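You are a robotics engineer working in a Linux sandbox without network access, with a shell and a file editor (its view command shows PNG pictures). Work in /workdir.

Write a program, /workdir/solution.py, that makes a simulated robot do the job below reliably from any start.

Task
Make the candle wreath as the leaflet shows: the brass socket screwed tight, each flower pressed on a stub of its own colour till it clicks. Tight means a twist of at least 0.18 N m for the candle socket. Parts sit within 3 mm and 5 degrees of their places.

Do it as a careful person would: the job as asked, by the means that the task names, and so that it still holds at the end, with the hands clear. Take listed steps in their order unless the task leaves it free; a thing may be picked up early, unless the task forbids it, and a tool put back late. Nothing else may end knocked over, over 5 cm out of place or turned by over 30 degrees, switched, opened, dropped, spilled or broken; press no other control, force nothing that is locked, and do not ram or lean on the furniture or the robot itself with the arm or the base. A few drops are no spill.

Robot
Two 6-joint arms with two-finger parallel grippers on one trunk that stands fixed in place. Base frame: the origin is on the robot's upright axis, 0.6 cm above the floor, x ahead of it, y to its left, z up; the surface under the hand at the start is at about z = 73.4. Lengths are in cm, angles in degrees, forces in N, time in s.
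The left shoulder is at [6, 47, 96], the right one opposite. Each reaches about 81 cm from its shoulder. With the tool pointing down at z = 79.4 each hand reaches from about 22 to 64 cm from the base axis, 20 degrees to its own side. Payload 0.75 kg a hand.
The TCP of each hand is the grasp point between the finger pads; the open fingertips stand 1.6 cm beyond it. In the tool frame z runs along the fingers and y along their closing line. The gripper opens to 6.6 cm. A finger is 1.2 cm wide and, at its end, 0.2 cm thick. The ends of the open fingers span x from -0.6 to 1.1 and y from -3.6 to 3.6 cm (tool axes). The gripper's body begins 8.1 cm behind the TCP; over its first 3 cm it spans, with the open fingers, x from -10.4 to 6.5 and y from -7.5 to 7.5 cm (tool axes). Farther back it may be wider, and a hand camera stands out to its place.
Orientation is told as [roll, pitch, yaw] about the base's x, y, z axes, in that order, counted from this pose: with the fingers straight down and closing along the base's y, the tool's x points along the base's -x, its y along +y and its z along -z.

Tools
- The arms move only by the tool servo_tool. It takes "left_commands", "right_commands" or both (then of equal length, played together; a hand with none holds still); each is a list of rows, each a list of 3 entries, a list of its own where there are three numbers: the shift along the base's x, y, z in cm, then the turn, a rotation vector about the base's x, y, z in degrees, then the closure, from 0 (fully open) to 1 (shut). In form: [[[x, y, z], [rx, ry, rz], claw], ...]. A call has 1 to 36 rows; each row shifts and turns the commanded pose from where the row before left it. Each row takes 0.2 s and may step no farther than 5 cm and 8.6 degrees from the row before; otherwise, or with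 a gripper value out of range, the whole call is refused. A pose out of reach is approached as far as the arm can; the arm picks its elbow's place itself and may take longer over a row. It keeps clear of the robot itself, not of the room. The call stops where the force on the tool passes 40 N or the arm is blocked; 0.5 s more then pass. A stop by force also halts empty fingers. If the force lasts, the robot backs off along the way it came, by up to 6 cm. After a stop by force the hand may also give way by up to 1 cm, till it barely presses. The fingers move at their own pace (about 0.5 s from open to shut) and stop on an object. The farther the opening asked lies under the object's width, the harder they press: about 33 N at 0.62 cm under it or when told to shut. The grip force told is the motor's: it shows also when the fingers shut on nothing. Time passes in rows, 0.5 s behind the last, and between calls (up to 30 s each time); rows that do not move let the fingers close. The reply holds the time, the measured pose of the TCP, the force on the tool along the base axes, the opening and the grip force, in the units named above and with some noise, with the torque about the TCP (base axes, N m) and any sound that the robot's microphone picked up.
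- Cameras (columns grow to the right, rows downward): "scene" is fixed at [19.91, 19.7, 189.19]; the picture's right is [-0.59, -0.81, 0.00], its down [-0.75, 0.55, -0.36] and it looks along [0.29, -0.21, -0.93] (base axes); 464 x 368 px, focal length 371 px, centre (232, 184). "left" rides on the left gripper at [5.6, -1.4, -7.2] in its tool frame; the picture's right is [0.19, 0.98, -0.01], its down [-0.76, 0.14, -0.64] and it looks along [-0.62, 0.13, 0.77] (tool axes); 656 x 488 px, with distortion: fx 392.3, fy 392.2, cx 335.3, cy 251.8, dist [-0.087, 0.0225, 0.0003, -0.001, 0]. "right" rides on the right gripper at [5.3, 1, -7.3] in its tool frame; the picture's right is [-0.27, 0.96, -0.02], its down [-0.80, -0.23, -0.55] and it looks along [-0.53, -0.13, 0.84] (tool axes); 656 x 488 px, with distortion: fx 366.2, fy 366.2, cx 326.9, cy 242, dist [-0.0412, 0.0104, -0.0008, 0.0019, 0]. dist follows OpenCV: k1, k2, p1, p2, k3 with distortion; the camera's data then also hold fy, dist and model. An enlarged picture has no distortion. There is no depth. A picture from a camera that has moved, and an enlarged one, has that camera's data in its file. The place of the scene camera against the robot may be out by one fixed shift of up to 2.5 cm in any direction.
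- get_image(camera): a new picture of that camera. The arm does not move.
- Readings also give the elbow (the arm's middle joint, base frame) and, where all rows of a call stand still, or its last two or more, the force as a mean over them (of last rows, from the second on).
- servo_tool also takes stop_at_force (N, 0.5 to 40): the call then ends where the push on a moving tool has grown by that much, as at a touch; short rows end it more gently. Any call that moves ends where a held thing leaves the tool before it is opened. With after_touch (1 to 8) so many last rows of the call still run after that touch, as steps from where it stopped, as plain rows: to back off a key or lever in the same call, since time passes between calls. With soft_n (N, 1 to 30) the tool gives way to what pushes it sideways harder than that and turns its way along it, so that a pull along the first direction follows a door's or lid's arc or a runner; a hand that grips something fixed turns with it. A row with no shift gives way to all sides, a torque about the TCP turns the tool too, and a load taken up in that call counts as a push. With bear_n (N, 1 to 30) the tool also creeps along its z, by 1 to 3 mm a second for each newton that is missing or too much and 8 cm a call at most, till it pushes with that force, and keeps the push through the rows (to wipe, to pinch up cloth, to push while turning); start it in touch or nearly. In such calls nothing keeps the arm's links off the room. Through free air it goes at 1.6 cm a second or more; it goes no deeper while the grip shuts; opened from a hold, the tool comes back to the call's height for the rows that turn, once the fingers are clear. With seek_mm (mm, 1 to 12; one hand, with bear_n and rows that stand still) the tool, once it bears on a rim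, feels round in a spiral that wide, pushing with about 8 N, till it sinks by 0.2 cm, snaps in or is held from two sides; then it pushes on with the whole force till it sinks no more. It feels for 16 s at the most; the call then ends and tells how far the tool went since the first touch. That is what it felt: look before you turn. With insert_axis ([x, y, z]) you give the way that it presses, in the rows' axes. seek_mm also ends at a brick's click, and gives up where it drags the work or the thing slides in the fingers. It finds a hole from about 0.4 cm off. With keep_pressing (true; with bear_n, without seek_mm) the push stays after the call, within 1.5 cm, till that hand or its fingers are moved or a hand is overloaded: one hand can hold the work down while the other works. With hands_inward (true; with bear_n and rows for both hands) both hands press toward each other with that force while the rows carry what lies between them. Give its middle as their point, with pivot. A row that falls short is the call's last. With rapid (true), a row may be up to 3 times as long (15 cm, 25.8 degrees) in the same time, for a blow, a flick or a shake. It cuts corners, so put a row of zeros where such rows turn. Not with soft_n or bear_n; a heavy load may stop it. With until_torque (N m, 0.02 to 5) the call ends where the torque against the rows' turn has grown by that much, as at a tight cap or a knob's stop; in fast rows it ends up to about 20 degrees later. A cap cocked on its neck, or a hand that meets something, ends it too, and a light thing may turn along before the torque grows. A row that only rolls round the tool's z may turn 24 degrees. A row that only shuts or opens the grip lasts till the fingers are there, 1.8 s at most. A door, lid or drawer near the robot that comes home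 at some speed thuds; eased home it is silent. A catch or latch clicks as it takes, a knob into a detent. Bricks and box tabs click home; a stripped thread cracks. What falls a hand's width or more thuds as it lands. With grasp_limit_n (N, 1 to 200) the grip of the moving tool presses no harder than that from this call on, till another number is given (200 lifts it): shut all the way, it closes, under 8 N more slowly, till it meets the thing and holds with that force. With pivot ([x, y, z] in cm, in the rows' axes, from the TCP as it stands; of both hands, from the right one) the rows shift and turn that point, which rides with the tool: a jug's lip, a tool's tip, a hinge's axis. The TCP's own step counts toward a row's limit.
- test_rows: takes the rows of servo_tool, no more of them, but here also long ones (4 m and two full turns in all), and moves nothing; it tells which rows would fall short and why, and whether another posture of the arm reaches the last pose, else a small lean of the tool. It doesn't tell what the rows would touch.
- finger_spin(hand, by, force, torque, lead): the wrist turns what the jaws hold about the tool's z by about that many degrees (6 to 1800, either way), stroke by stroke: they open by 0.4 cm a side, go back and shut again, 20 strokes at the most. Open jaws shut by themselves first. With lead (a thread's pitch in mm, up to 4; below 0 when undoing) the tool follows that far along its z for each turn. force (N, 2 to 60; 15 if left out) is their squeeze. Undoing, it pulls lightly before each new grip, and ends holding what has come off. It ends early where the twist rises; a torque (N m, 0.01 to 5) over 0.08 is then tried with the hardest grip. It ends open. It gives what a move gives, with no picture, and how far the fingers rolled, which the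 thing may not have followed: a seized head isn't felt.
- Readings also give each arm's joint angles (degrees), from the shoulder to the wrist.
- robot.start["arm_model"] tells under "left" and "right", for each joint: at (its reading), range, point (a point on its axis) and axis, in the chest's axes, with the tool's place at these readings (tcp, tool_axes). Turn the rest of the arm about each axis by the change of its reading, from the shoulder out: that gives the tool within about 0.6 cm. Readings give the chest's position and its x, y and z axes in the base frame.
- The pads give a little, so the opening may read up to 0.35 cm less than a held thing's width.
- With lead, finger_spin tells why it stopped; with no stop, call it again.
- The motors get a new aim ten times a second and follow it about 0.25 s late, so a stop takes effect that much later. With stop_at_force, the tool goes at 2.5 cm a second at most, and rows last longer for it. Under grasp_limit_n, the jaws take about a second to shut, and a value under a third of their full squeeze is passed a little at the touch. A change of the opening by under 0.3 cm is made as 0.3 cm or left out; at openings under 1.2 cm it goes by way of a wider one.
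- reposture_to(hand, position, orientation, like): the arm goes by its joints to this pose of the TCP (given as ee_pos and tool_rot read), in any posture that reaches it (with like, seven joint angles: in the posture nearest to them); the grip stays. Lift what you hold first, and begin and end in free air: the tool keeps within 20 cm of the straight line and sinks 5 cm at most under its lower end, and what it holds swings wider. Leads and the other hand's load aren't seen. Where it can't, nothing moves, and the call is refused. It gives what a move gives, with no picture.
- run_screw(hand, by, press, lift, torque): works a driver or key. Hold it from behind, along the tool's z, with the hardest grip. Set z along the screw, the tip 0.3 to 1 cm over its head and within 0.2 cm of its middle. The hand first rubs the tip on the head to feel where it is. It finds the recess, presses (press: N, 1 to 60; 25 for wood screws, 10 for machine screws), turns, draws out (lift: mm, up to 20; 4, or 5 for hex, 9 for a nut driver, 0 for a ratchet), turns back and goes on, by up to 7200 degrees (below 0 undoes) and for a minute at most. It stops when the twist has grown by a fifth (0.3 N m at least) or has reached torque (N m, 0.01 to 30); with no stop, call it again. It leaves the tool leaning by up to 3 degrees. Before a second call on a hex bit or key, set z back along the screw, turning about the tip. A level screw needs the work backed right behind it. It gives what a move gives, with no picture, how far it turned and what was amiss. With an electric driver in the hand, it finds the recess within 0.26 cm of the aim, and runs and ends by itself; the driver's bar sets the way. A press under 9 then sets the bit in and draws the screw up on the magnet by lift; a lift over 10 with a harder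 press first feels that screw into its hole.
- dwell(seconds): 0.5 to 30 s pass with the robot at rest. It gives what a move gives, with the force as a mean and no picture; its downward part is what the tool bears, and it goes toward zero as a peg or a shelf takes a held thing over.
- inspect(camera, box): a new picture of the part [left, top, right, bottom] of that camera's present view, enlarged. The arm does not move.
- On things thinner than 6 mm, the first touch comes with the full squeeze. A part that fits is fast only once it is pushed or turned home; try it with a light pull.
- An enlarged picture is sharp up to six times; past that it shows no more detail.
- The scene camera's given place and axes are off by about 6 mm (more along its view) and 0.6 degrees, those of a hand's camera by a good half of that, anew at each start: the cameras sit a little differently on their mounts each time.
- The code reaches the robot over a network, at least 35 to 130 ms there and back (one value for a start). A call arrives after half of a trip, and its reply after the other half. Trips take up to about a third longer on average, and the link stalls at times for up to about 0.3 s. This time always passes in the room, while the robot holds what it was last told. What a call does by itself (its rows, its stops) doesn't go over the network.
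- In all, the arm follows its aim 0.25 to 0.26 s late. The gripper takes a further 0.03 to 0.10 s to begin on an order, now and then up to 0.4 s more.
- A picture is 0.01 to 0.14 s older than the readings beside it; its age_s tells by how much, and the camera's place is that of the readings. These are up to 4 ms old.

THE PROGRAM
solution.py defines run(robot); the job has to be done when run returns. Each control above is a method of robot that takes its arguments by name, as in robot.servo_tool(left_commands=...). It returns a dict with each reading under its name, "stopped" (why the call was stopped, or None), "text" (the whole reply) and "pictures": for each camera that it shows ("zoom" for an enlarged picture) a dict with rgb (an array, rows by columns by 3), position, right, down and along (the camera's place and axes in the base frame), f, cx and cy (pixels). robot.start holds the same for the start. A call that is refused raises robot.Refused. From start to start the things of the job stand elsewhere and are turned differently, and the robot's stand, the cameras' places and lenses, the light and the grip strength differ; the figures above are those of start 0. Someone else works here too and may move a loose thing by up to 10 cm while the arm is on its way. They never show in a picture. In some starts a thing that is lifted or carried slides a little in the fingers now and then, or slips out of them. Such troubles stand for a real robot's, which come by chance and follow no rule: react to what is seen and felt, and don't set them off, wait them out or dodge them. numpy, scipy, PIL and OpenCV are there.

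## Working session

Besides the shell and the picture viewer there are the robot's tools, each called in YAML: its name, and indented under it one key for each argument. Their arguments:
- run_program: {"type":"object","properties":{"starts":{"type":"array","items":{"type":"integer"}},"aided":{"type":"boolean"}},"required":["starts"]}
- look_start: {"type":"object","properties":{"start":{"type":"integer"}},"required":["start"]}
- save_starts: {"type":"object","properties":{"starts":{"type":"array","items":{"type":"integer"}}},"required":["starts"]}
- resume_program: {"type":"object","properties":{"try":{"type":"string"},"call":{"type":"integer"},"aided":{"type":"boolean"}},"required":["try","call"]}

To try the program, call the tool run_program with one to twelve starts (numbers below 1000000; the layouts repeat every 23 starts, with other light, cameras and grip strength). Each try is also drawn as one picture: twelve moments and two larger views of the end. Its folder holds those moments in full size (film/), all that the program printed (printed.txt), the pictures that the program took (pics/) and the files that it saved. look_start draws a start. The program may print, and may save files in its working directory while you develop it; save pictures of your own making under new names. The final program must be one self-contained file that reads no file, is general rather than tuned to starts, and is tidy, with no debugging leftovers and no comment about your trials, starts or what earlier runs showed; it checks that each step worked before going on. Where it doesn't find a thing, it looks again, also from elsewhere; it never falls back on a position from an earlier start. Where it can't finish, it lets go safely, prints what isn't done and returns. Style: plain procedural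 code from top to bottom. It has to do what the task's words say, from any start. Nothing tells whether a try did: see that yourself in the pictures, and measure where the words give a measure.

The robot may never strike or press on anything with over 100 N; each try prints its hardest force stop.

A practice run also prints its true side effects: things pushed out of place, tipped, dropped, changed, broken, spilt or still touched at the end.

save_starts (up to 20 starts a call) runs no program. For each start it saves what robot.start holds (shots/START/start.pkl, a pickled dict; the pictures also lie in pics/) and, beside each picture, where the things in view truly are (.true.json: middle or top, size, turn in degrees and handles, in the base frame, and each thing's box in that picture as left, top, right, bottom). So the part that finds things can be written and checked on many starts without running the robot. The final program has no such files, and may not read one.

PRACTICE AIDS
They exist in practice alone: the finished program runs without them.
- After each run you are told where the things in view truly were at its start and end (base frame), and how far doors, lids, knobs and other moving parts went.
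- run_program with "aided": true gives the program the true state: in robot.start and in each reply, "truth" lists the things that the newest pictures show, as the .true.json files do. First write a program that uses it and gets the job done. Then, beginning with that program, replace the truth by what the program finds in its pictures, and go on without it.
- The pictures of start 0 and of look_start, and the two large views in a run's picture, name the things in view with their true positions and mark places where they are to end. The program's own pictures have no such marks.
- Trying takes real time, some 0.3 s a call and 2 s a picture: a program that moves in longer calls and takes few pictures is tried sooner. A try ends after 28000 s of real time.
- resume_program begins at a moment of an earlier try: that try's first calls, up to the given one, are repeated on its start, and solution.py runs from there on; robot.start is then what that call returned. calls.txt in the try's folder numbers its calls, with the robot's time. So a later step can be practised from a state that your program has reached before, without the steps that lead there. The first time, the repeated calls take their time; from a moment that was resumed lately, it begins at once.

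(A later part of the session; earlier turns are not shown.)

```bash
cd /workdir && head -92 runs/004_start1/printed.txt | sed 's/w 6.59 None//; s/left d//' | cut -c1-200
```

```text
 [17.1  -2.77 -4.73] [ -0.9  -0.4 -29.8] -> [49.84, 10.01, 94.59] [-0.5, 0.9, -29.7] F [-4.2, 2.9, 0.7] [0.0, -0.07, 0.01]  t 1.8 real 0.9 []
t: 1.8
left_ee_pos: [49.84, 10.01, 94.59]
left_tool_rot: [-0.5, 0.9, -29.7]
left_contact_force: [-4.2, 2.9, 0.7]
left_moment: [0.0, -0.07, 0.01]
left_gripper_width: 6.59
left_finger_force: 0.1
left_joint angles: [39.9, 59.6, 0.0, 13.9, 0.7, 107.4, 10.3]
left_elbow: [28.2, 28.51, 106.1]
right_ee_pos: [31.51, -15.76, 108.6]
right_tool_rot: [-0.5, 0.6, 0.2]
right_contact_force: [-0.9, -0.9, -0.1]
right_moment: [-0.04, -0.04, -0.04]
right_gripper_width: 6.59
right_finger_force: 0.1
right_joint angles: [50.7, 9.6, 0.0, 72.8, 0.1, 98.4, 50.5]
right_elbow: [12.9, -38.59, 124.6]
left joints allow a turn about the tool's z of: [180.0, -160.0]
chest position: [0.01, 0.0, 96.01]
chest axes: [[1.0, 0.0, 0.0], [0.0, 1.0, 0.0], [0.0, 0.0, 1.0]]
dict_keys(['stopped', 'text', 't', 'left_ee_pos', 'left_tool_rot', 'left_contact_force', 'left_moment', 'left_gripper_width', 'left_finger_force', 'left_joint angles', 'left_elbow', 'right_ee_pos', 'r
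 [0. 0. 0.] [0. 0. 0.] -> [49.93, 9.93, 94.5] [-0.5, 0.7, -29.8] F [0.9, -0.3, -0.8] [0.14, 0.11, 0.03]  t 2.5 real 0.4 []
 [0. 0. 0.] [0. 0. 0.] -> [49.93, 9.93, 94.5] [-0.5, 0.7, -29.8] F [1.1, -0.6, -0.2] [0.16, 0.09, -0.03]  t 3.3 real 0.4 []
 [0. 0. 0.] [0. 0. 0.] -> [49.93, 9.93, 94.5] [-0.5, 0.7, -29.8] F [0.6, -0.6, -0.7] [0.16, 0.08, 0.0]  t 4.1 real 0.4 []
 [0.1 0.  0. ] [0. 0. 0.] -> [49.93, 9.93, 94.5] [-0.5, 0.7, -29.8] F [0.6, -0.6, -0.8] [0.15, 0.09, 0.03]  t 4.9 real 0.4 []
 [0.1 0.  0. ] [0. 0. 0.] -> [49.94, 9.93, 94.03] [-0.5, 1.1, -29.9] F [0.6, -0.4, -1.7] [0.15, 0.07, 0.02]  t 5.7 real 0.4 []
 [0.1 0.  0. ] [0. 0. 0.] -> [50.06, 10.05, 93.87] [-0.5, 1.2, -29.9] F [1.1, -1.5, -1.7] [0.11, 0.06, 0.03]  t 6.5 real 0.5 []
 [0.1 0.  0. ] [0. 0. 0.] -> [50.06, 10.05, 93.87] [-0.5, 1.2, -29.9] F [1.0, -0.4, -1.4] [0.16, 0.08, 0.03]  t 7.3 real 0.4 []
 [0.1 0.  0. ] [0. 0. 0.] -> [50.11, 10.04, 93.64] [-0.4, 1.3, -29.9] F [0.0, -0.7, -3.3] [0.2, 0.08, 0.02]  t 8.1 real 0.4 []
 [0.1 0.  0. ] [0. 0. 0.] -> [50.13, 10.11, 93.59] [-0.4, 1.4, -30.0] F [0.1, -0.5, -2.7] [0.13, 0.07, -0.01]  t 8.9 real 0.4 []
 [-0.1  0.   0. ] [0. 0. 0.] -> [50.17, 10.16, 93.48] [-0.4, 1.5, -29.9] F [-0.1, -0.5, -3.1] [0.14, 0.05, -0.02]  t 9.7 real 0.4 []
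 [-0.1  0.   0. ] [0. 0. 0.] -> [50.17, 10.16, 93.48] [-0.4, 1.5, -29.9] F [1.6, -0.1, -3.0] [0.01, -0.08, 0.03]  t 10.4 real 0.4 []
 [-0.1  0.   0. ] [0. 0. 0.] -> [50.13, 10.2, 93.49] [-0.4, 1.6, -29.9] F [1.0, -0.3, -1.8] [-0.07, -0.14, 0.01]  t 11.2 real 0.4 []
 [-0.1  0.   0. ] [0. 0. 0.] -> [50.06, 10.22, 93.73] [-0.4, 1.4, -29.9] F [5.5, -4.6, -1.4] [0.13, 0.07, 0.03]  t 12.1 real 0.6 []
 [-0.1  0.   0. ] [0. 0. 0.] -> [49.92, 10.37, 93.22] [-0.3, 2.1, -29.9] F [8.0, -6.3, -0.4] [0.16, 0.09, -0.01]  t 12.9 real 0.4 []
 [-0.1  0.   0. ] [0. 0. 0.] -> [49.94, 10.37, 93.33] [-0.4, 1.9, -29.8] F [11.3, -9.8, 0.6] [0.17, 0.08, 0.0]  t 13.7 real 0.4 []
 [0.  0.1 0. ] [0. 0. 0.] -> [49.89, 10.41, 93.3] [-0.4, 1.9, -29.8] F [12.0, -10.5, 1.5] [0.13, 0.08, -0.02]  t 14.5 real 0.4 []
 [0.  0.1 0. ] [0. 0. 0.] -> [49.84, 10.43, 93.23] [-0.3, 1.9, -29.8] F [13.1, -10.2, 0.0] [0.17, 0.09, 0.01]  t 15.3 real 0.4 []
 [0.  0.1 0. ] [0. 0. 0.] -> [49.75, 10.5, 93.4] [-0.4, 1.8, -29.8] F [7.6, -6.9, -0.7] [0.1, -0.03, 0.0]  t 16.1 real 0.4 []
 [0.  0.1 0. ] [0. 0. 0.] -> [49.71, 10.53, 93.27] [-0.4, 1.9, -29.8] F [8.9, -8.1, -0.7] [0.06, -0.02, 0.0]  t 16.9 real 0.4 []
 [0.  0.1 0. ] [0. 0. 0.] -> [49.67, 10.57, 93.32] [-0.4, 1.9, -29.9] F [13.8, -10.7, 0.4] [0.13, 0.06, 0.03]  t 17.9 real 0.6 []
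 [0.  0.1 0. ] [0. 0. 0.] -> [49.64, 10.59, 93.33] [-0.4, 1.9, -29.9] F [13.9, -11.5, 0.5] [0.13, 0.08, 0.01]  t 18.7 real 0.4 []
 [ 0.  -0.1  0. ] [0. 0. 0.] -> [49.64, 10.59, 93.33] [-0.4, 1.9, -29.9] F [13.1, -12.1, 1.0] [0.15, 0.05, 0.03]  t 19.5 real 0.4 []
 [ 0.  -0.1  0. ] [0. 0. 0.] -> [49.63, 10.6, 93.33] [-0.4, 1.9, -29.9] F [4.8, -3.6, -1.1] [0.0, -0.13, 0.04]  t 20.3 real 0.4 []
 [ 0.  -0.1  0. ] [0. 0. 0.] -> [49.67, 10.57, 93.65] [-0.4, 1.6, -29.9] F [-2.1, 2.7, -3.4] [-0.05, -0.12, -0.02]  t 21.1 real 0.4 []
 [ 0.  -0.1  0. ] [0. 0. 0.] -> [49.77, 10.49, 94.42] [-0.5, 0.8, -29.9] F [-8.2, 6.5, -2.0] [-0.06, -0.2, -0.01]  t 21.9 real 0.4 []
 [ 0.  -0.1  0. ] [0. 0. 0.] -> [49.83, 10.44, 94.88] [-0.6, 0.4, -29.9] F [-6.2, 5.5, -1.7] [0.03, -0.08, -0.02]  t 22.7 real 0.4 []
 [ 0.  -0.1  0. ] [0. 0. 0.] -> [49.82, 10.33, 94.8] [-0.6, 0.4, -29.8] F [-9.1, 8.3, -2.2] [-0.08, -0.15, 0.01]  t 23.5 real 0.5 []
 [0.  0.  0.1] [0. 0. 0.] -> [49.84, 10.33, 94.95] [-0.6, 0.4, -29.8] F [-8.7, 7.4, -2.0] [-0.04, -0.15, 0.01]  t 24.3 real 0.4 []
 [0.  0.  0.1] [0. 0. 0.] -> [49.86, 10.32, 94.97] [-0.6, 0.4, -29.8] F [-8.6, 6.6, -1.8] [-0.05, -0.16, 0.05]  t 25.1 real 0.4 []
 [0.  0.  0.1] [0. 0. 0.] -> [49.88, 10.3, 95.14] [-0.6, 0.4, -29.8] F [-7.8, 6.2, -2.5] [-0.03, -0.19, -0.03]  t 25.8 real 0.4 []
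 [0.  0.  0.1] [0. 0. 0.] -> [49.91, 10.29, 94.23] [-0.4, 1.3, -29.8] F [6.7, -5.2, -0.4] [0.08, 0.07, 0.01]  t 26.7 real 0.5 []
 [0.  0.  0.1] [0. 0. 0.] -> [49.87, 10.32, 94.13] [-0.4, 1.5, -29.8] F [-2.8, 1.6, -2.9] [-0.11, -0.11, 0.0]  t 27.5 real 0.4 []
 [0.  0.  0.1] [0. 0. 0.] -> [49.84, 10.36, 94.46] [-0.4, 1.4, -29.8] F [-1.9, 2.2, -2.8] [-0.07, -0.19, -0.02]  t 28.3 real 0.4 []
 [ 0.   0.  -0.1] [0. 0. 0.] -> [49.88, 10.32, 94.07] [-0.4, 1.6, -29.8] F [8.2, -6.5, -0.3] [0.14, 0.05, -0.01]  t 29.1 real 0.5 []
 [ 0.   0.  -0.1] [0. 0. 0.] -> [49.87, 10.33, 94.08] [-0.4, 1.6, -29.8] F [-1.3, 0.9, -2.6] [-0.06, -0.17, 0.01]  t 29.9 real 0.4 []
 [ 0.   0.  -0.1] [0. 0. 0.] -> [49.87, 10.31, 93.82] [-0.4, 1.7, -29.8] F [3.3, -3.0, -1.0] [0.03, -0.06, 0.05]  t 30.7 real 0.4 []
 [ 0.   0.  -0.1] [0. 0. 0.] -> [49.89, 10.31, 93.45] [-0.3, 1.9, -29.8] F [10.1, -9.2, -0.9] [0.14, 0.08, 0.04]  t 31.5 real 0.4 []
 [ 0.   0.  -0.1] [0. 0. 0.] -> [49.87, 10.32, 93.35] [-0.3, 1.9, -29.8] F [11.6, -8.9, 0.3] [0.16, 0.07, -0.01]  t 32.2 real 0.4 []
 [ 0.   0.  -0.1] [0. 0. 0.] -> [49.87, 10.32, 93.26] [-0.3, 1.9, -29.8] F [10.9, -10.1, 0.4] [0.13, 0.05, 0.0]  t 33.0 real 0.4 []
 [1. 0. 0.] [0. 0. 0.] -> [50.11, 10.11, 94.85] [-0.6, 0.3, -29.9] F [-1.5, 0.9, 0.8] [0.11, 0.0, 0.03]  t 33.8 real 0.4 []
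 [1. 0. 0.] [0. 0. 0.] -> [50.11, 10.14, 94.16] [-0.5, 1.0, -30.0] F [0.3, -0.5, -0.3] [0.12, 0.06, 0.02]  t 34.6 real 0.5 []
 [-1.  0.  0.] [0. 0. 0.] -> [49.45, 10.41, 93.19] [-0.3, 2.0, -29.8] F [13.0, -9.8, 1.6] [0.1, -0.01, 0.01]  t 35.4 real 0.4 []
 [-1.  0.  0.] [0. 0. 0.] -> [48.42, 10.37, 93.43] [-0.4, 1.7, -29.9] F [12.9, -11.7, 1.1] [0.11, 0.07, 0.03]  t 36.2 real 0.4 []
 [0. 1. 0.] [0. 0. 0.] -> [48.23, 11.14, 93.5] [-0.4, 1.8, -29.9] F [12.9, -10.7, 1.0] [0.1, 0.08, 0.0]  t 37.0 real 0.4 []
 [0. 1. 0.] [0. 0. 0.] -> [48.25, 12.11, 93.55] [-0.4, 1.7, -29.9] F [12.7, -10.8, 1.2] [0.12, 0.11, 0.03]  t 37.8 real 0.4 []
 [ 0. -1.  0.] [0. 0. 0.] -> [48.29, 11.42, 94.87] [-0.6, 0.5, -29.9] F [-9.9, 9.4, -2.5] [-0.06, -0.13, 0.0]  t 38.7 real 0.5 []
 [ 0. -1.  0.] [0. 0. 0.] -> [48.28, 10.39, 94.77] [-0.6, 0.5, -29.9] F [-10.8, 8.9, -2.9] [-0.05, -0.13, 0.0]  t 39.5 real 0.4 []
 [0. 0. 1.] [0. 0. 0.] -> [48.28, 10.37, 95.76] [-0.6, 0.4, -29.9] F [-10.5, 8.9, -3.6] [-0.09, -0.13, 0.0]  t 40.2 real 0.5 []
 [0. 0. 1.] [0. 0. 0.] -> [48.39, 10.31, 96.77] [-0.6, 0.4, -29.9] F [-10.9, 9.3, -3.8] [-0.02, -0.11, 0.03]  t 41.0 real 0.4 []
 [ 0.  0. -1.] [0. 0. 0.] -> [48.4, 10.29, 94.63] [-0.4, 1.6, -29.8] F [12.1, -10.4, 1.7] [0.16, 0.09, 0.02]  t 41.8 real 0.4 []
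 [ 0.  0. -1.] [0. 0. 0.] -> [48.36, 10.3, 93.34] [-0.3, 1.9, -29.8] F [13.6, -11.1, 1.4] [0.09, 0.05, 0.02]  t 42.6 real 0.4 []
 [0. 0. 0.] [1. 0. 0.] -> [48.31, 10.39, 93.63] [0.1, 1.9, -29.8] F [-2.3, 1.8, -2.9] [-0.18, -0.05, -0.04]  t 43.4 real 0.4 []
 [0. 0. 0.] [1. 0. 0.] -> [48.26, 10.41, 94.05] [0.8, 1.8, -29.8] F [-6.1, 5.3, -2.9] [-0.18, -0.09, -0.01]  t 44.2 real 0.4 []
 [0. 0. 0.] [1. 0. 0.] -> [48.32, 10.32, 94.8] [1.7, 1.9, -29.8] F [-10.5, 9.4, -2.9] [-0.14, -0.03, -0.03]  t 45.0 real 0.4 []
 [0. 0. 0.] [-1.  0.  0.] -> [48.29, 10.21, 93.83] [1.5, 2.3, -29.9] F [10.8, -9.6, 1.6] [0.16, 0.06, 0.02]  t 45.8 real 0.5 []
 [0. 0. 0.] [-1.  0.  0.] -> [48.17, 10.14, 93.33] [0.7, 2.2, -30.0] F [12.5, -12.7, 0.8] [0.12, 0.06, -0.01]  t 46.6 real 0.4 []
 [0. 0. 0.] [-1.  0.  0.] -> [48.12, 10.15, 93.38] [-0.1, 1.7, -30.2] F [4.5, -3.6, -1.9] [-0.02, -0.14, -0.03]  t 47.5 real 0.5 []
 [0. 0. 0.] [0. 1. 0.] -> [48.03, 10.23, 93.81] [-0.9, 2.0, -30.2] F [-2.8, 2.9, -3.7] [-0.02, -0.16, 0.02]  t 48.2 real 0.4 []
 [0. 0. 0.] [0. 1. 0.] -> [48.08, 10.2, 94.81] [-1.6, 1.9, -30.2] F [-11.4, 9.7, -2.9] [-0.05, -0.15, 0.02]  t 49.0 real 0.4 []
 [0. 0. 0.] [0. 1. 0.] -> [48.08, 10.14, 94.78] [-1.8, 2.8, -30.3] F [-11.3, 8.3, -2.9] [0.0, -0.1, 0.03]  t 49.8 real 0.4 []
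 [0. 0. 0.] [ 0. -1.  0.] -> [48.22, 10.2, 93.58] [-1.8, 3.2, -29.9] F [12.5, -10.5, 1.1] [0.04, 0.13, 0.0]  t 50.6 real 0.4 []
 [0. 0. 0.] [ 0. -1.  0.] -> [48.37, 10.35, 93.42] [-1.2, 2.4, -29.7] F [13.8, -10.7, 2.2] [0.02, 0.13, 0.01]  t 51.4 real 0.5 []
 [0. 0. 0.] [ 0. -1.  0.] -> [48.25, 10.29, 93.35] [-0.6, 1.6, -29.7] F [12.9, -11.5, 0.4] [0.06, 0.2, 0.02]  t 52.3 real 0.6 []
 [0. 0. 0.] [0. 0. 1.] -> [48.26, 10.3, 93.34] [-0.5, 1.6, -29.0] F [11.7, -9.7, 0.6] [-0.03, 0.06, 0.0]  t 53.2 real 0.5 []
 [0. 0. 0.] [0. 0. 1.] -> [48.27, 10.32, 93.35] [-0.5, 1.6, -27.9] F [10.7, -10.0, 0.6] [-0.03, 0.07, -0.06]  t 54.0 real 0.4 []
 [0. 0. 0.] [0. 0. 1.] -> [48.28, 10.32, 93.35] [-0.4, 1.6, -26.9] F [12.0, -10.0, 0.8] [-0.02, 0.08, -0.01]  t 54.8 real 0.4 []
 [0. 0. 0.] [ 0.  0. -1.] -> [48.29, 10.33, 93.34] [-0.4, 1.6, -27.6] F [9.7, -7.8, 0.5] [-0.07, 0.02, 0.02]  t 55.5 real 0.4 []
 [0. 0. 0.] [ 0.  0. -1.] -> [48.29, 10.36, 93.36] [-0.4, 1.6, -28.6] F [9.9, -7.8, 0.1] [-0.04, 0.06, 0.05]  t 56.3 real 0.4 []
 [0. 0. 0.] [ 0.  0. -1.] -> [48.29, 10.36, 93.36] [-0.4, 1.6, -29.4] F [10.7, -8.8, 0.7] [-0.07, 0.04, -0.01]  t 57.1 real 0.5 []
taken dict_keys(['stopped', 'text', 'taken', 'pictures']) 0.7325534820556641
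```

```bash
cd /workdir && cat > exp/base1.py <<'EOF'
import numpy as np, time, pickle
from scipy.spatial.transform import Rotation as Rot
DOWN=np.diag([-1.,1,-1])
SH={'left':np.array([6,47,96.]),'right':np.array([6,-47,96.])}
SG={'left':-1,'right':1}
def Rz(a): a=np.radians(a); c,s=np.cos(a),np.sin(a); return np.array([[c,-s,0],[s,c,0],[0,0,1]])
def Ry(a): a=np.radians(a); c,s=np.cos(a),np.sin(a); return np.array([[c,0,s],[0,1,0],[-s,0,c]])
def Rx(a): a=np.radians(a); c,s=np.cos(a),np.sin(a); return np.array([[1,0,0],[0,c,-s],[0,s,c]])
def fk(h,q):
    A=Rz(q[0]); e=SH[h]+A@Ry(q[1])@[6,0,30]; B=A@Ry(q[1]+q[2]); w=e+B@[0,0,30]
    R=B@Rz(q[3])@Ry(q[4])@Rz(q[5]); return w+R[:,2]*19.98,R
def ik(h,p,R):
    w=p-R[:,2]*19.98-SH[h]; q0=np.degrees(np.arctan2(w[1],w[0])); r=np.hypot(w[0],w[1]); d=np.linalg.norm(w); L=np.hypot(6,30)
    bend=np.degrees(np.arccos(np.clip((d*d-L*L-900)/(60*L),-1,1))); off=np.degrees(np.arctan2(6,30))
    q1=np.degrees(np.arctan2(r,w[2])-np.arccos(np.clip((d*d+L*L-900)/(2*d*L),-1,1)))-off; q2=bend+off
    M=(Rz(q0)@Ry(q1+q2)).T@R
    return np.array([q0,q1,q2,np.degrees(np.arctan2(M[1,2],M[0,2])),np.degrees(np.arccos(np.clip(M[2,2],-1,1))),np.degrees(np.arctan2(M[2,1],-M[2,0]))])
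def rotm(rpy): return Rot.from_euler('xyz',rpy,degrees=True).as_matrix()@DOWN
def tool(az,tilt,roll=0): return Rz(az)@Ry(-tilt)@DOWN@Rz(roll)
S={}; CMD={}; CLAW={'left':0,'right':0}; LOG=[]
def upd(r):
    S.update({k:v for k,v in r.items() if k!='pictures'}); return r
def pose(h): return np.array(S[h+'_ee_pos']),rotm(S[h+'_tool_rot'])
def init(robot):
    upd(robot.start)
    for h in SH: CMD[h]=pose(h)
def goto(robot,h,p,R=None,claw=None,v=4.,rest=1,n=None,quiet=False,**kw):
    p0,R0=CMD[h]; p=np.array(p,float); R=R0 if R is None else R
    if claw is not None: CLAW[h]=claw
    dp=p-p0; rv=Rot.from_matrix(R@R0.T).as_rotvec(degrees=True)
    n=n or int(max(1,np.ceil(np.linalg.norm(dp)/v),np.ceil(np.linalg.norm(rv)/8)))
    r=upd(robot.servo_tool(**{h+'_commands':[[list(dp/n),list(rv/n),CLAW[h]]]*n+[[[0,0,0],[0,0,0],CLAW[h]]]*rest},**kw))
    CMD[h]=(p,R)
    LOG.append(dict(h=h,cmd=(p,R),r={k:v for k,v in r.items() if k!='pictures'}))
    if not quiet or r['stopped']: print(h,'cmd',p.round(2),'->',r[h+'_ee_pos'],r[h+'_tool_rot'],'F',r[h+'_contact_force'],r[h+'_moment'],'w',r[h+'_gripper_width'],r['stopped'])
    return r
def save(): pickle.dump(LOG,open('log.pkl','wb'))
EOF
cat exp/base1.py > solution.py; cat >> solution.py <<'EOF'
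def run(robot):
    init(robot)
    rng=np.random.default_rng(0)
    for h in ('left','right'):
      for q in ([10,20,85,0,50,0],[20,45,55,0,40,0],[20,55,35,20,45,20]):
        q=np.array(q,float); q[0]*=SG[h]
        goto(robot,h,*fk(h,q))
        for i in range(30):
            q2=q+rng.normal(size=6)*rng.choice([.3,1,2.])
            goto(robot,h,*fk(h,q2),quiet=True,n=int(rng.choice([1,3,6])),rest=2)
    save()
    goto(robot,'left',[35,5,105],tool(0,0))
    cam=robot.start['pictures']['right']; p0,R0=np.array(robot.start['right_ee_pos']),rotm(robot.start['right_tool_rot'])
    goto(robot,'right',[35,-25,108],tool(90,55))
    for az in (0,-45,-90,-135,-180,60):
        goto(robot,'left',[35,5,105],tool(az,0),rest=2)
        robot.get_image(camera='right')
    goto(robot,'left',[35,5,105],tool(-90,0),claw=1,rest=4)
    robot.get_image(camera='right');robot.get_image(camera='left')
    goto(robot,'left',[35,-5,110],tool(-90,90),claw=0,rest=4)
    robot.get_image(camera='right')
    robot.inspect(camera='scene',box=[0,150,280,368])
    save()
EOF
```

```text
(no output)
```

run_program:
  starts: [1]

```text
start 1: the program crashed; ended at 138 s after 79 calls; force stops 0; side effects: none; picture: runs/005_start1/film.png
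truly, at the start (base frame, cm): leafy arc middle [77.5, 39.7, 76.8], turned 103.0 degrees; leafy arc middle [74.2, 22.3, 76.8], turned -48.0 degrees; leafy arc middle [69.0, -11.7, 76.8], turned -46.0 degrees; leafy arc middle [70.7, -34.2, 76.8], turned 9.0 degrees; brass drip ring middle [36.4, 25.5, 75.3], turned -32.0 degrees; battery candle middle [44.9, 0.9, 78.6], turned -93.0 degrees; clear chimney middle [47.2, -33.5, 80.9], turned 58.0 degrees; purple bow middle [60.1, 50.3, 76.4], turned -80.0 degrees; pink silk flower middle [51.8, 44.1, 77.3], turned 20.0 degrees; yellow silk flower middle [59.5, 26.9, 77.3], turned 175.0 degrees; pink silk flower middle [47.7, 22.4, 76.2], turned 173.0 degrees; yellow silk flower middle [48.2, -8.7, 77.3], turned -46.0 degrees; pink silk flower middle [52.9, -21.0, 77.3], turned 162.0 degrees; yellow silk flower middle [57.5, -38.7, 76.2], turned 171.0 degrees; pink silk flower middle [72.8, 52.2, 76.2], turned -10.0 degrees; yellow silk flower middle [44.9, -28.1, 77.3], turned 56.0 degrees
truly, at the end (base frame, cm): leafy arc middle [77.5, 39.7, 76.8], turned 103.0 degrees; leafy arc middle [74.2, 22.3, 76.8], turned -48.0 degrees; leafy arc middle [69.0, -11.7, 76.8], turned -46.0 degrees; leafy arc middle [70.7, -34.2, 76.8], turned 9.0 degrees; brass drip ring middle [36.4, 25.5, 75.3], turned -32.0 degrees; battery candle middle [44.9, 0.9, 78.6], turned -93.0 degrees; clear chimney middle [47.2, -33.5, 80.9], turned 58.0 degrees; purple bow middle [60.1, 50.3, 76.4], turned -80.0 degrees; pink silk flower middle [51.8, 44.1, 77.3], turned 20.0 degrees; yellow silk flower middle [59.5, 26.9, 77.3], turned 175.0 degrees; pink silk flower middle [47.7, 22.4, 76.2], turned 173.0 degrees; yellow silk flower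 middle [48.2, -8.7, 77.3], turned -46.0 degrees; pink silk flower middle [52.9, -21.0, 77.3], turned 162.0 degrees; yellow silk flower middle [57.5, -38.7, 76.2], turned 171.0 degrees; pink silk flower middle [72.8, 52.2, 76.2], turned -10.0 degrees; yellow silk flower middle [44.9, -28.1, 77.3], turned 56.0 degrees
left cmd [58.51 37.74 96.27] -> [58.19, 37.91, 96.18] [-0.7, -24.1, -9.6] F [-7.9, 1.2, 0.1] [0.07, 0.15, -0.03] w 6.59 None
left cmd [69.75 23.8  92.46] -> [69.33, 23.75, 91.78] [-0.8, -39.3, -20.0] F [-9.8, 3.0, 0.1] [0.12, 0.1, -0.01] w 6.59 None
left cmd [75.45 26.87 95.02] -> [75.21, 26.55, 94.42] [37.9, -30.2, -59.7] F [-13.9, 5.0, -0.3] [-0.13, -0.05, 0.0] w 6.59 None
Traceback (most recent call last):
  File "solution.py", line 47, in run
    goto(robot,h,*fk(h,q2),quiet=True,n=int(rng.choice([1,3,6])),rest=2)
    ~~~~^^^^^^^^^^^^^^^^^^^^^^^^^^^^^^^^^^^^^^^^^^^^^^^^^^^^^^^^^^^^^^^^
  File "solution.py", line 32, in goto
    r=upd(robot.servo_tool(**{h+'_commands':[[list(dp/n),list(rv/n),CLAW[h]]]*n+[[[0,0,0],[0,0,0],CLAW[h]]]*rest},**kw))
          ~~~~~~~~~~~~~~~~^^^^^^^^^^^^^^^^^^^^^^^^^^^^^^^^^^^^^^^^^^^^^^^^^^^^^^^^^^^^^^^^^^^^^^^^^^^^^^^^^^^^^^^^^^^^^
Refused: row 1 steps farther than a row can; nothing moved
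```

```bash
cd /workdir && sed -i 's/n=n or int(max(1,/n=int(max(n or 1,/' exp/base1.py solution.py
```

```text
(no output)
```

run_program:
  starts: [1]

```text
start 1: the program ran to its end; ended at 337 s after 206 calls; force stops 0; side effects: none; picture: runs/006_start1/film.png
truly, at the start (base frame, cm): leafy arc middle [77.5, 39.7, 76.8], turned 103.0 degrees; leafy arc middle [74.2, 22.3, 76.8], turned -48.0 degrees; leafy arc middle [69.0, -11.7, 76.8], turned -46.0 degrees; leafy arc middle [70.7, -34.2, 76.8], turned 9.0 degrees; brass drip ring middle [36.4, 25.5, 75.3], turned -32.0 degrees; battery candle middle [44.9, 0.9, 78.6], turned -93.0 degrees; clear chimney middle [47.2, -33.5, 80.9], turned 58.0 degrees; purple bow middle [60.1, 50.3, 76.4], turned -80.0 degrees; pink silk flower middle [51.8, 44.1, 77.3], turned 20.0 degrees; yellow silk flower middle [59.5, 26.9, 77.3], turned 175.0 degrees; pink silk flower middle [47.7, 22.4, 76.2], turned 173.0 degrees; yellow silk flower middle [48.2, -8.7, 77.3], turned -46.0 degrees; pink silk flower middle [52.9, -21.0, 77.3], turned 162.0 degrees; yellow silk flower middle [57.5, -38.7, 76.2], turned 171.0 degrees; pink silk flower middle [72.8, 52.2, 76.2], turned -10.0 degrees; yellow silk flower middle [44.9, -28.1, 77.3], turned 56.0 degrees
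truly, at the end (base frame, cm): leafy arc middle [77.5, 39.7, 76.8], turned 103.0 degrees; leafy arc middle [74.2, 22.3, 76.8], turned -48.0 degrees; leafy arc middle [69.0, -11.7, 76.8], turned -46.0 degrees; leafy arc middle [70.7, -34.2, 76.8], turned 9.0 degrees; brass drip ring middle [36.4, 25.5, 75.3], turned -32.0 degrees; battery candle middle [44.9, 0.9, 78.6], turned -93.0 degrees; clear chimney middle [47.2, -33.5, 80.9], turned 58.0 degrees; purple bow middle [60.1, 50.3, 76.4], turned -80.0 degrees; pink silk flower middle [51.8, 44.1, 77.3], turned 20.0 degrees; yellow silk flower middle [59.5, 26.9, 77.3], turned 175.0 degrees; pink silk flower middle [47.7, 22.4, 76.2], turned 173.0 degrees; yellow silk flower middle [48.2, -8.7, 77.3], turned -46.0 degrees; pink silk flower middle [52.9, -21.0, 77.3], turned 162.0 degrees; yellow silk flower middle [57.5, -38.7, 76.2], turned 171.0 degrees; pink silk flower middle [72.8, 52.2, 76.2], turned -10.0 degrees; yellow silk flower middle [44.9, -28.1, 77.3], turned 56.0 degrees
left cmd [58.51 37.74 96.27] -> [58.14, 37.86, 96.15] [-0.8, -24.4, -9.7] F [-8.0, 1.2, 0.0] [0.07, 0.13, -0.03] w 6.59 None
left cmd [69.75 23.8  92.46] -> [69.4, 23.7, 91.88] [-0.8, -39.2, -20.3] F [-10.7, 3.0, -1.0] [-0.07, -0.18, -0.01] w 6.59 None
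left cmd [75.45 26.87 95.02] -> [75.2, 26.57, 94.47] [37.6, -30.3, -59.4] F [-11.1, 3.5, -1.0] [-0.1, -0.02, 0.0] w 6.59 None
right cmd [ 58.51 -37.74  96.27] -> [58.02, -38.01, 96.13] [0.7, -24.1, 10.0] F [-5.4, -0.8, -0.5] [-0.06, 0.12, 0.01] w 6.59 None
right cmd [ 69.75 -23.8   92.46] -> [69.34, -23.99, 92.0] [0.9, -39.1, 19.9] F [-10.2, -3.5, -0.5] [0.0, 0.01, -0.01] w 6.59 None
right cmd [ 72.14 -17.78  95.02] -> [72.22, -18.17, 94.46] [39.3, -30.4, -19.6] F [-13.7, -4.7, -1.2] [-0.04, -0.11, -0.04] w 6.59 None
left cmd [ 35.   5. 105.] -> [35.02, 4.78, 104.82] [0.6, -0.2, -0.4] F [-6.4, 8.1, -4.5] [-0.1, -0.14, -0.01] w 6.59 None
right cmd [ 35. -25. 108.] -> [35.41, -24.93, 108.08] [3.0, -55.2, 88.3] F [5.0, 1.2, 0.7] [0.06, -0.06, -0.13] w 6.59 None
left cmd [ 35.   5. 105.] -> [35.02, 4.78, 104.83] [0.6, -0.2, -0.4] F [-6.6, 7.9, -4.7] [-0.11, -0.17, -0.01] w 6.59 None
left cmd [ 35.   5. 105.] -> [35.01, 4.74, 105.15] [-0.4, 0.3, -45.2] F [-8.1, 10.7, -6.0] [-0.09, -0.14, 0.02] w 6.59 None
left cmd [ 35.   5. 105.] -> [35.01, 4.78, 105.17] [-1.3, 0.0, -90.0] F [-6.6, 10.2, -4.8] [-0.1, -0.11, 0.01] w 6.59 None
left cmd [ 35.   5. 105.] -> [35.03, 4.76, 105.18] [-1.9, -0.7, -135.1] F [1.2, -1.7, 2.0] [0.09, 0.12, -0.01] w 6.59 None
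left cmd [ 35.   5. 105.] -> [35.26, 4.81, 104.82] [-1.6, -1.6, -179.6] F [5.4, -7.3, 3.7] [0.1, 0.15, 0.0] w 6.59 None
left cmd [ 35.   5. 105.] -> [35.14, 4.61, 104.37] [-1.1, -2.7, 131.7] F [2.1, -3.8, -0.1] [-0.14, 0.01, 0.13] w 6.59 None
left cmd [ 35.   5. 105.] -> [35.04, 4.52, 104.32] [-1.1, -2.7, 131.6] F [2.0, -3.8, -0.4] [-0.11, -0.02, 0.17] w 0.0 None
left cmd [ 35.  -5. 110.] -> [34.75, 2.55, 104.77] [8.6, 8.0, 132.6] F [8.2, -11.3, 4.9] [0.18, 0.07, 0.19] w 6.59 None
```

View /workdir/tmp/a.png

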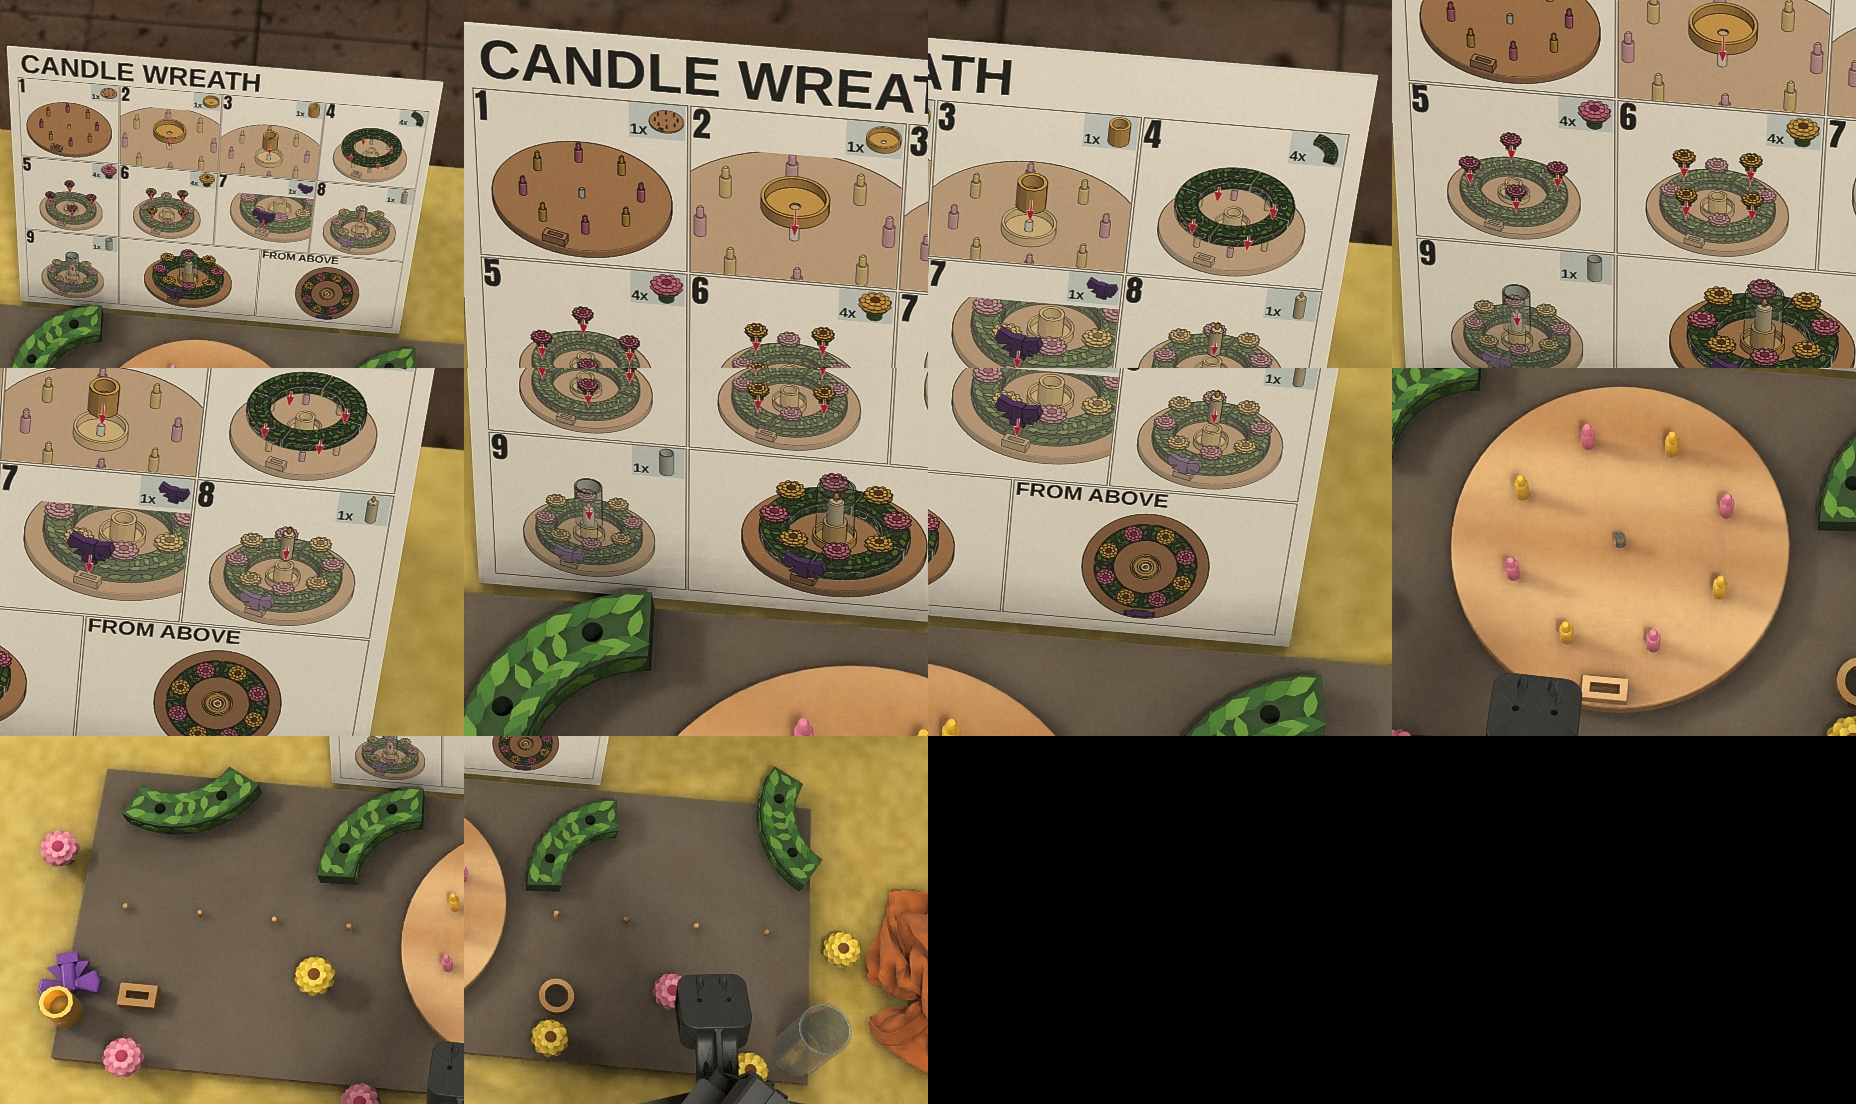

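```bash
cd /workdir && ls runs/006_start1/pics/*.png; python3 tools.py 3 560 $(ls runs/006_start1/pics/*.png | tail -n +4 | head -9)
```

```text
runs/006_start1/pics/000_left.png
runs/006_start1/pics/000_right.png
runs/006_start1/pics/000_scene.png
runs/006_start1/pics/227_right.png
runs/006_start1/pics/229_right.png
runs/006_start1/pics/231_right.png
runs/006_start1/pics/233_right.png
runs/006_start1/pics/235_right.png
runs/006_start1/pics/237_right.png
runs/006_start1/pics/239_right.png
runs/006_start1/pics/240_left.png
runs/006_start1/pics/242_right.png
runs/006_start1/pics/243_zoom.png
```

View /workdir/tmp/a.png

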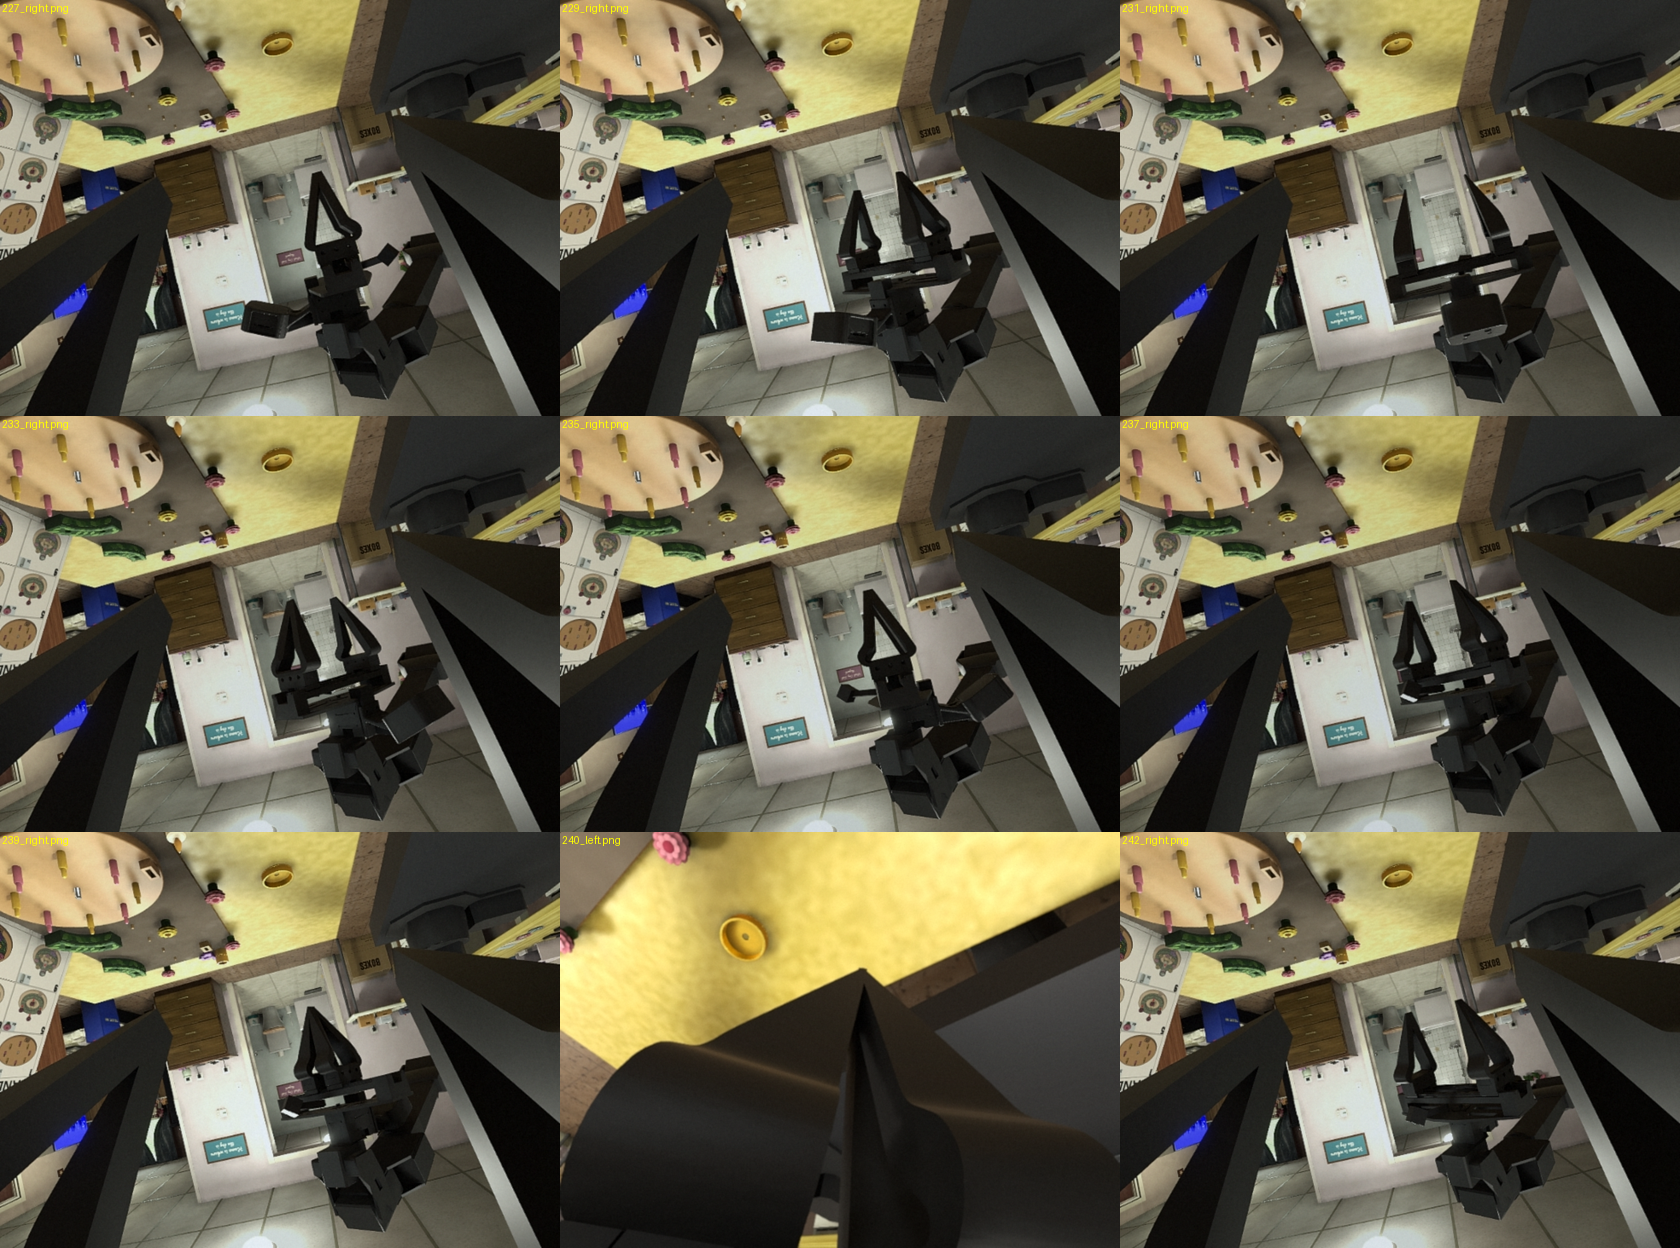

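```bash
cd /workdir && cat >> tools.py <<'EOF'
import json,cv2
def load(f):
    c=json.load(open(f[:-4]+'.json')); c={k:(np.array(v) if isinstance(v,list) else v) for k,v in c.items()}
    c['rgb']=np.array(Image.open(f).convert('RGB')); return c
def proj0(c,P):
    P=np.asarray(P,float); d=P-c['position']; z=d@c['along']; x=d@c['right']/z; y=d@c['down']/z
    if 'dist' in c:
        k1,k2,p1,p2,k3=c['dist']; r=x*x+y*y; g=1+k1*r+k2*r*r+k3*r**3
        x,y=x*g+2*p1*x*y+p2*(r+2*x*x),y*g+p1*(r+2*y*y)+2*p2*x*y
    return np.stack([c['f']*x+c['cx'],c.get('fy',c['f'])*y+c['cy']],-1)
def ortho(c,o,u,v,ur,vr,s=30,grid=1,gamma=1):
    a=np.arange(ur[0],ur[1],1/s); b=np.arange(vr[0],vr[1],1/s)
    P=np.array(o)+a[None,:,None]*np.array(u)+b[:,None,None]*np.array(v)
    m=(proj0(c,P)-.5).astype(np.float32); im=cv2.remap(c['rgb'],m[...,0],m[...,1],cv2.INTER_CUBIC)
    im=((im/255.)**gamma*255).astype(np.uint8)
    if grid:
        for i in np.arange(np.ceil(ur[0]),ur[1],grid):
            cv2.putText(im,'%g'%i,(int((i-ur[0])*s)-4,10),0,.35,(255,0,0))
            for j in np.arange(np.ceil(vr[0]),vr[1],grid): cv2.circle(im,(int(round((i-ur[0])*s)),int(round((j-vr[0])*s))),1,(255,0,0),-1)
        for j in np.arange(np.ceil(vr[0]),vr[1],grid): cv2.putText(im,'%g'%j,(0,int((j-vr[0])*s)+4),0,.35,(255,0,0))
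    return im
EOF
cat > tmp/t2.py <<'EOF'
import sys; sys.path[:0]=['.','exp']
from tools import *; from base1 import *
np.set_printoptions(precision=2,suppress=True,linewidth=200)
L=pickle.load(open('runs/006_start1/log.pkl','rb'))
ims=[]
for f,i,ax in (('227',-8,0),('231',-6,1),('235',-4,0)):
    r=L[i]['r']; p=np.array(r['left_ee_pos']); R=rotm(r['left_tool_rot'])
    ims.append(ortho(load(f'runs/006_start1/pics/{f}_right.png'),p,R[:,ax],R[:,2],(-12,10),(-24,4),s=26,gamma=.55))
sheet(ims)
prev={}
for k,l in enumerate(L[:186]):
    h=l['h']; r=l['r']; qc=ik(h,*l['cmd']); q=np.array(r[h+'_joint angles'])[[0,1,3,4,5,6]]*[SG[h],1,1,SG[h],1,SG[h]]
    q2=ik(h,np.array(r[h+'_ee_pos']),rotm(r[h+'_tool_rot']))
    p,R=fk(h,q); J=[]
    for j in range(6):
        d=np.zeros(6); d[j]=.01; p1,R1=fk(h,q+d); J.append(np.r_[(p1-p)/100,Rot.from_matrix(R1@R.T).as_rotvec()]/np.radians(.01))
    tau=np.array(J)@np.r_[r[h+'_mean force'],r[h+'_moment']]
    if h in prev and 31<=k<62: print('dqc',qc-prev[h][0],'err',q-qc,'tau',tau)
    prev[h]=(qc,q)
EOF
python3 tmp/t2.py
```

```text
Traceback (most recent call last):
  File "/workdir/tmp/t2.py", line 17, in <module>
    tau=np.array(J)@np.r_[r[h+'_mean force'],r[h+'_moment']]
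                          ~^^^^^^^^^^^^^^^^^
KeyError: 'left_mean force'
```

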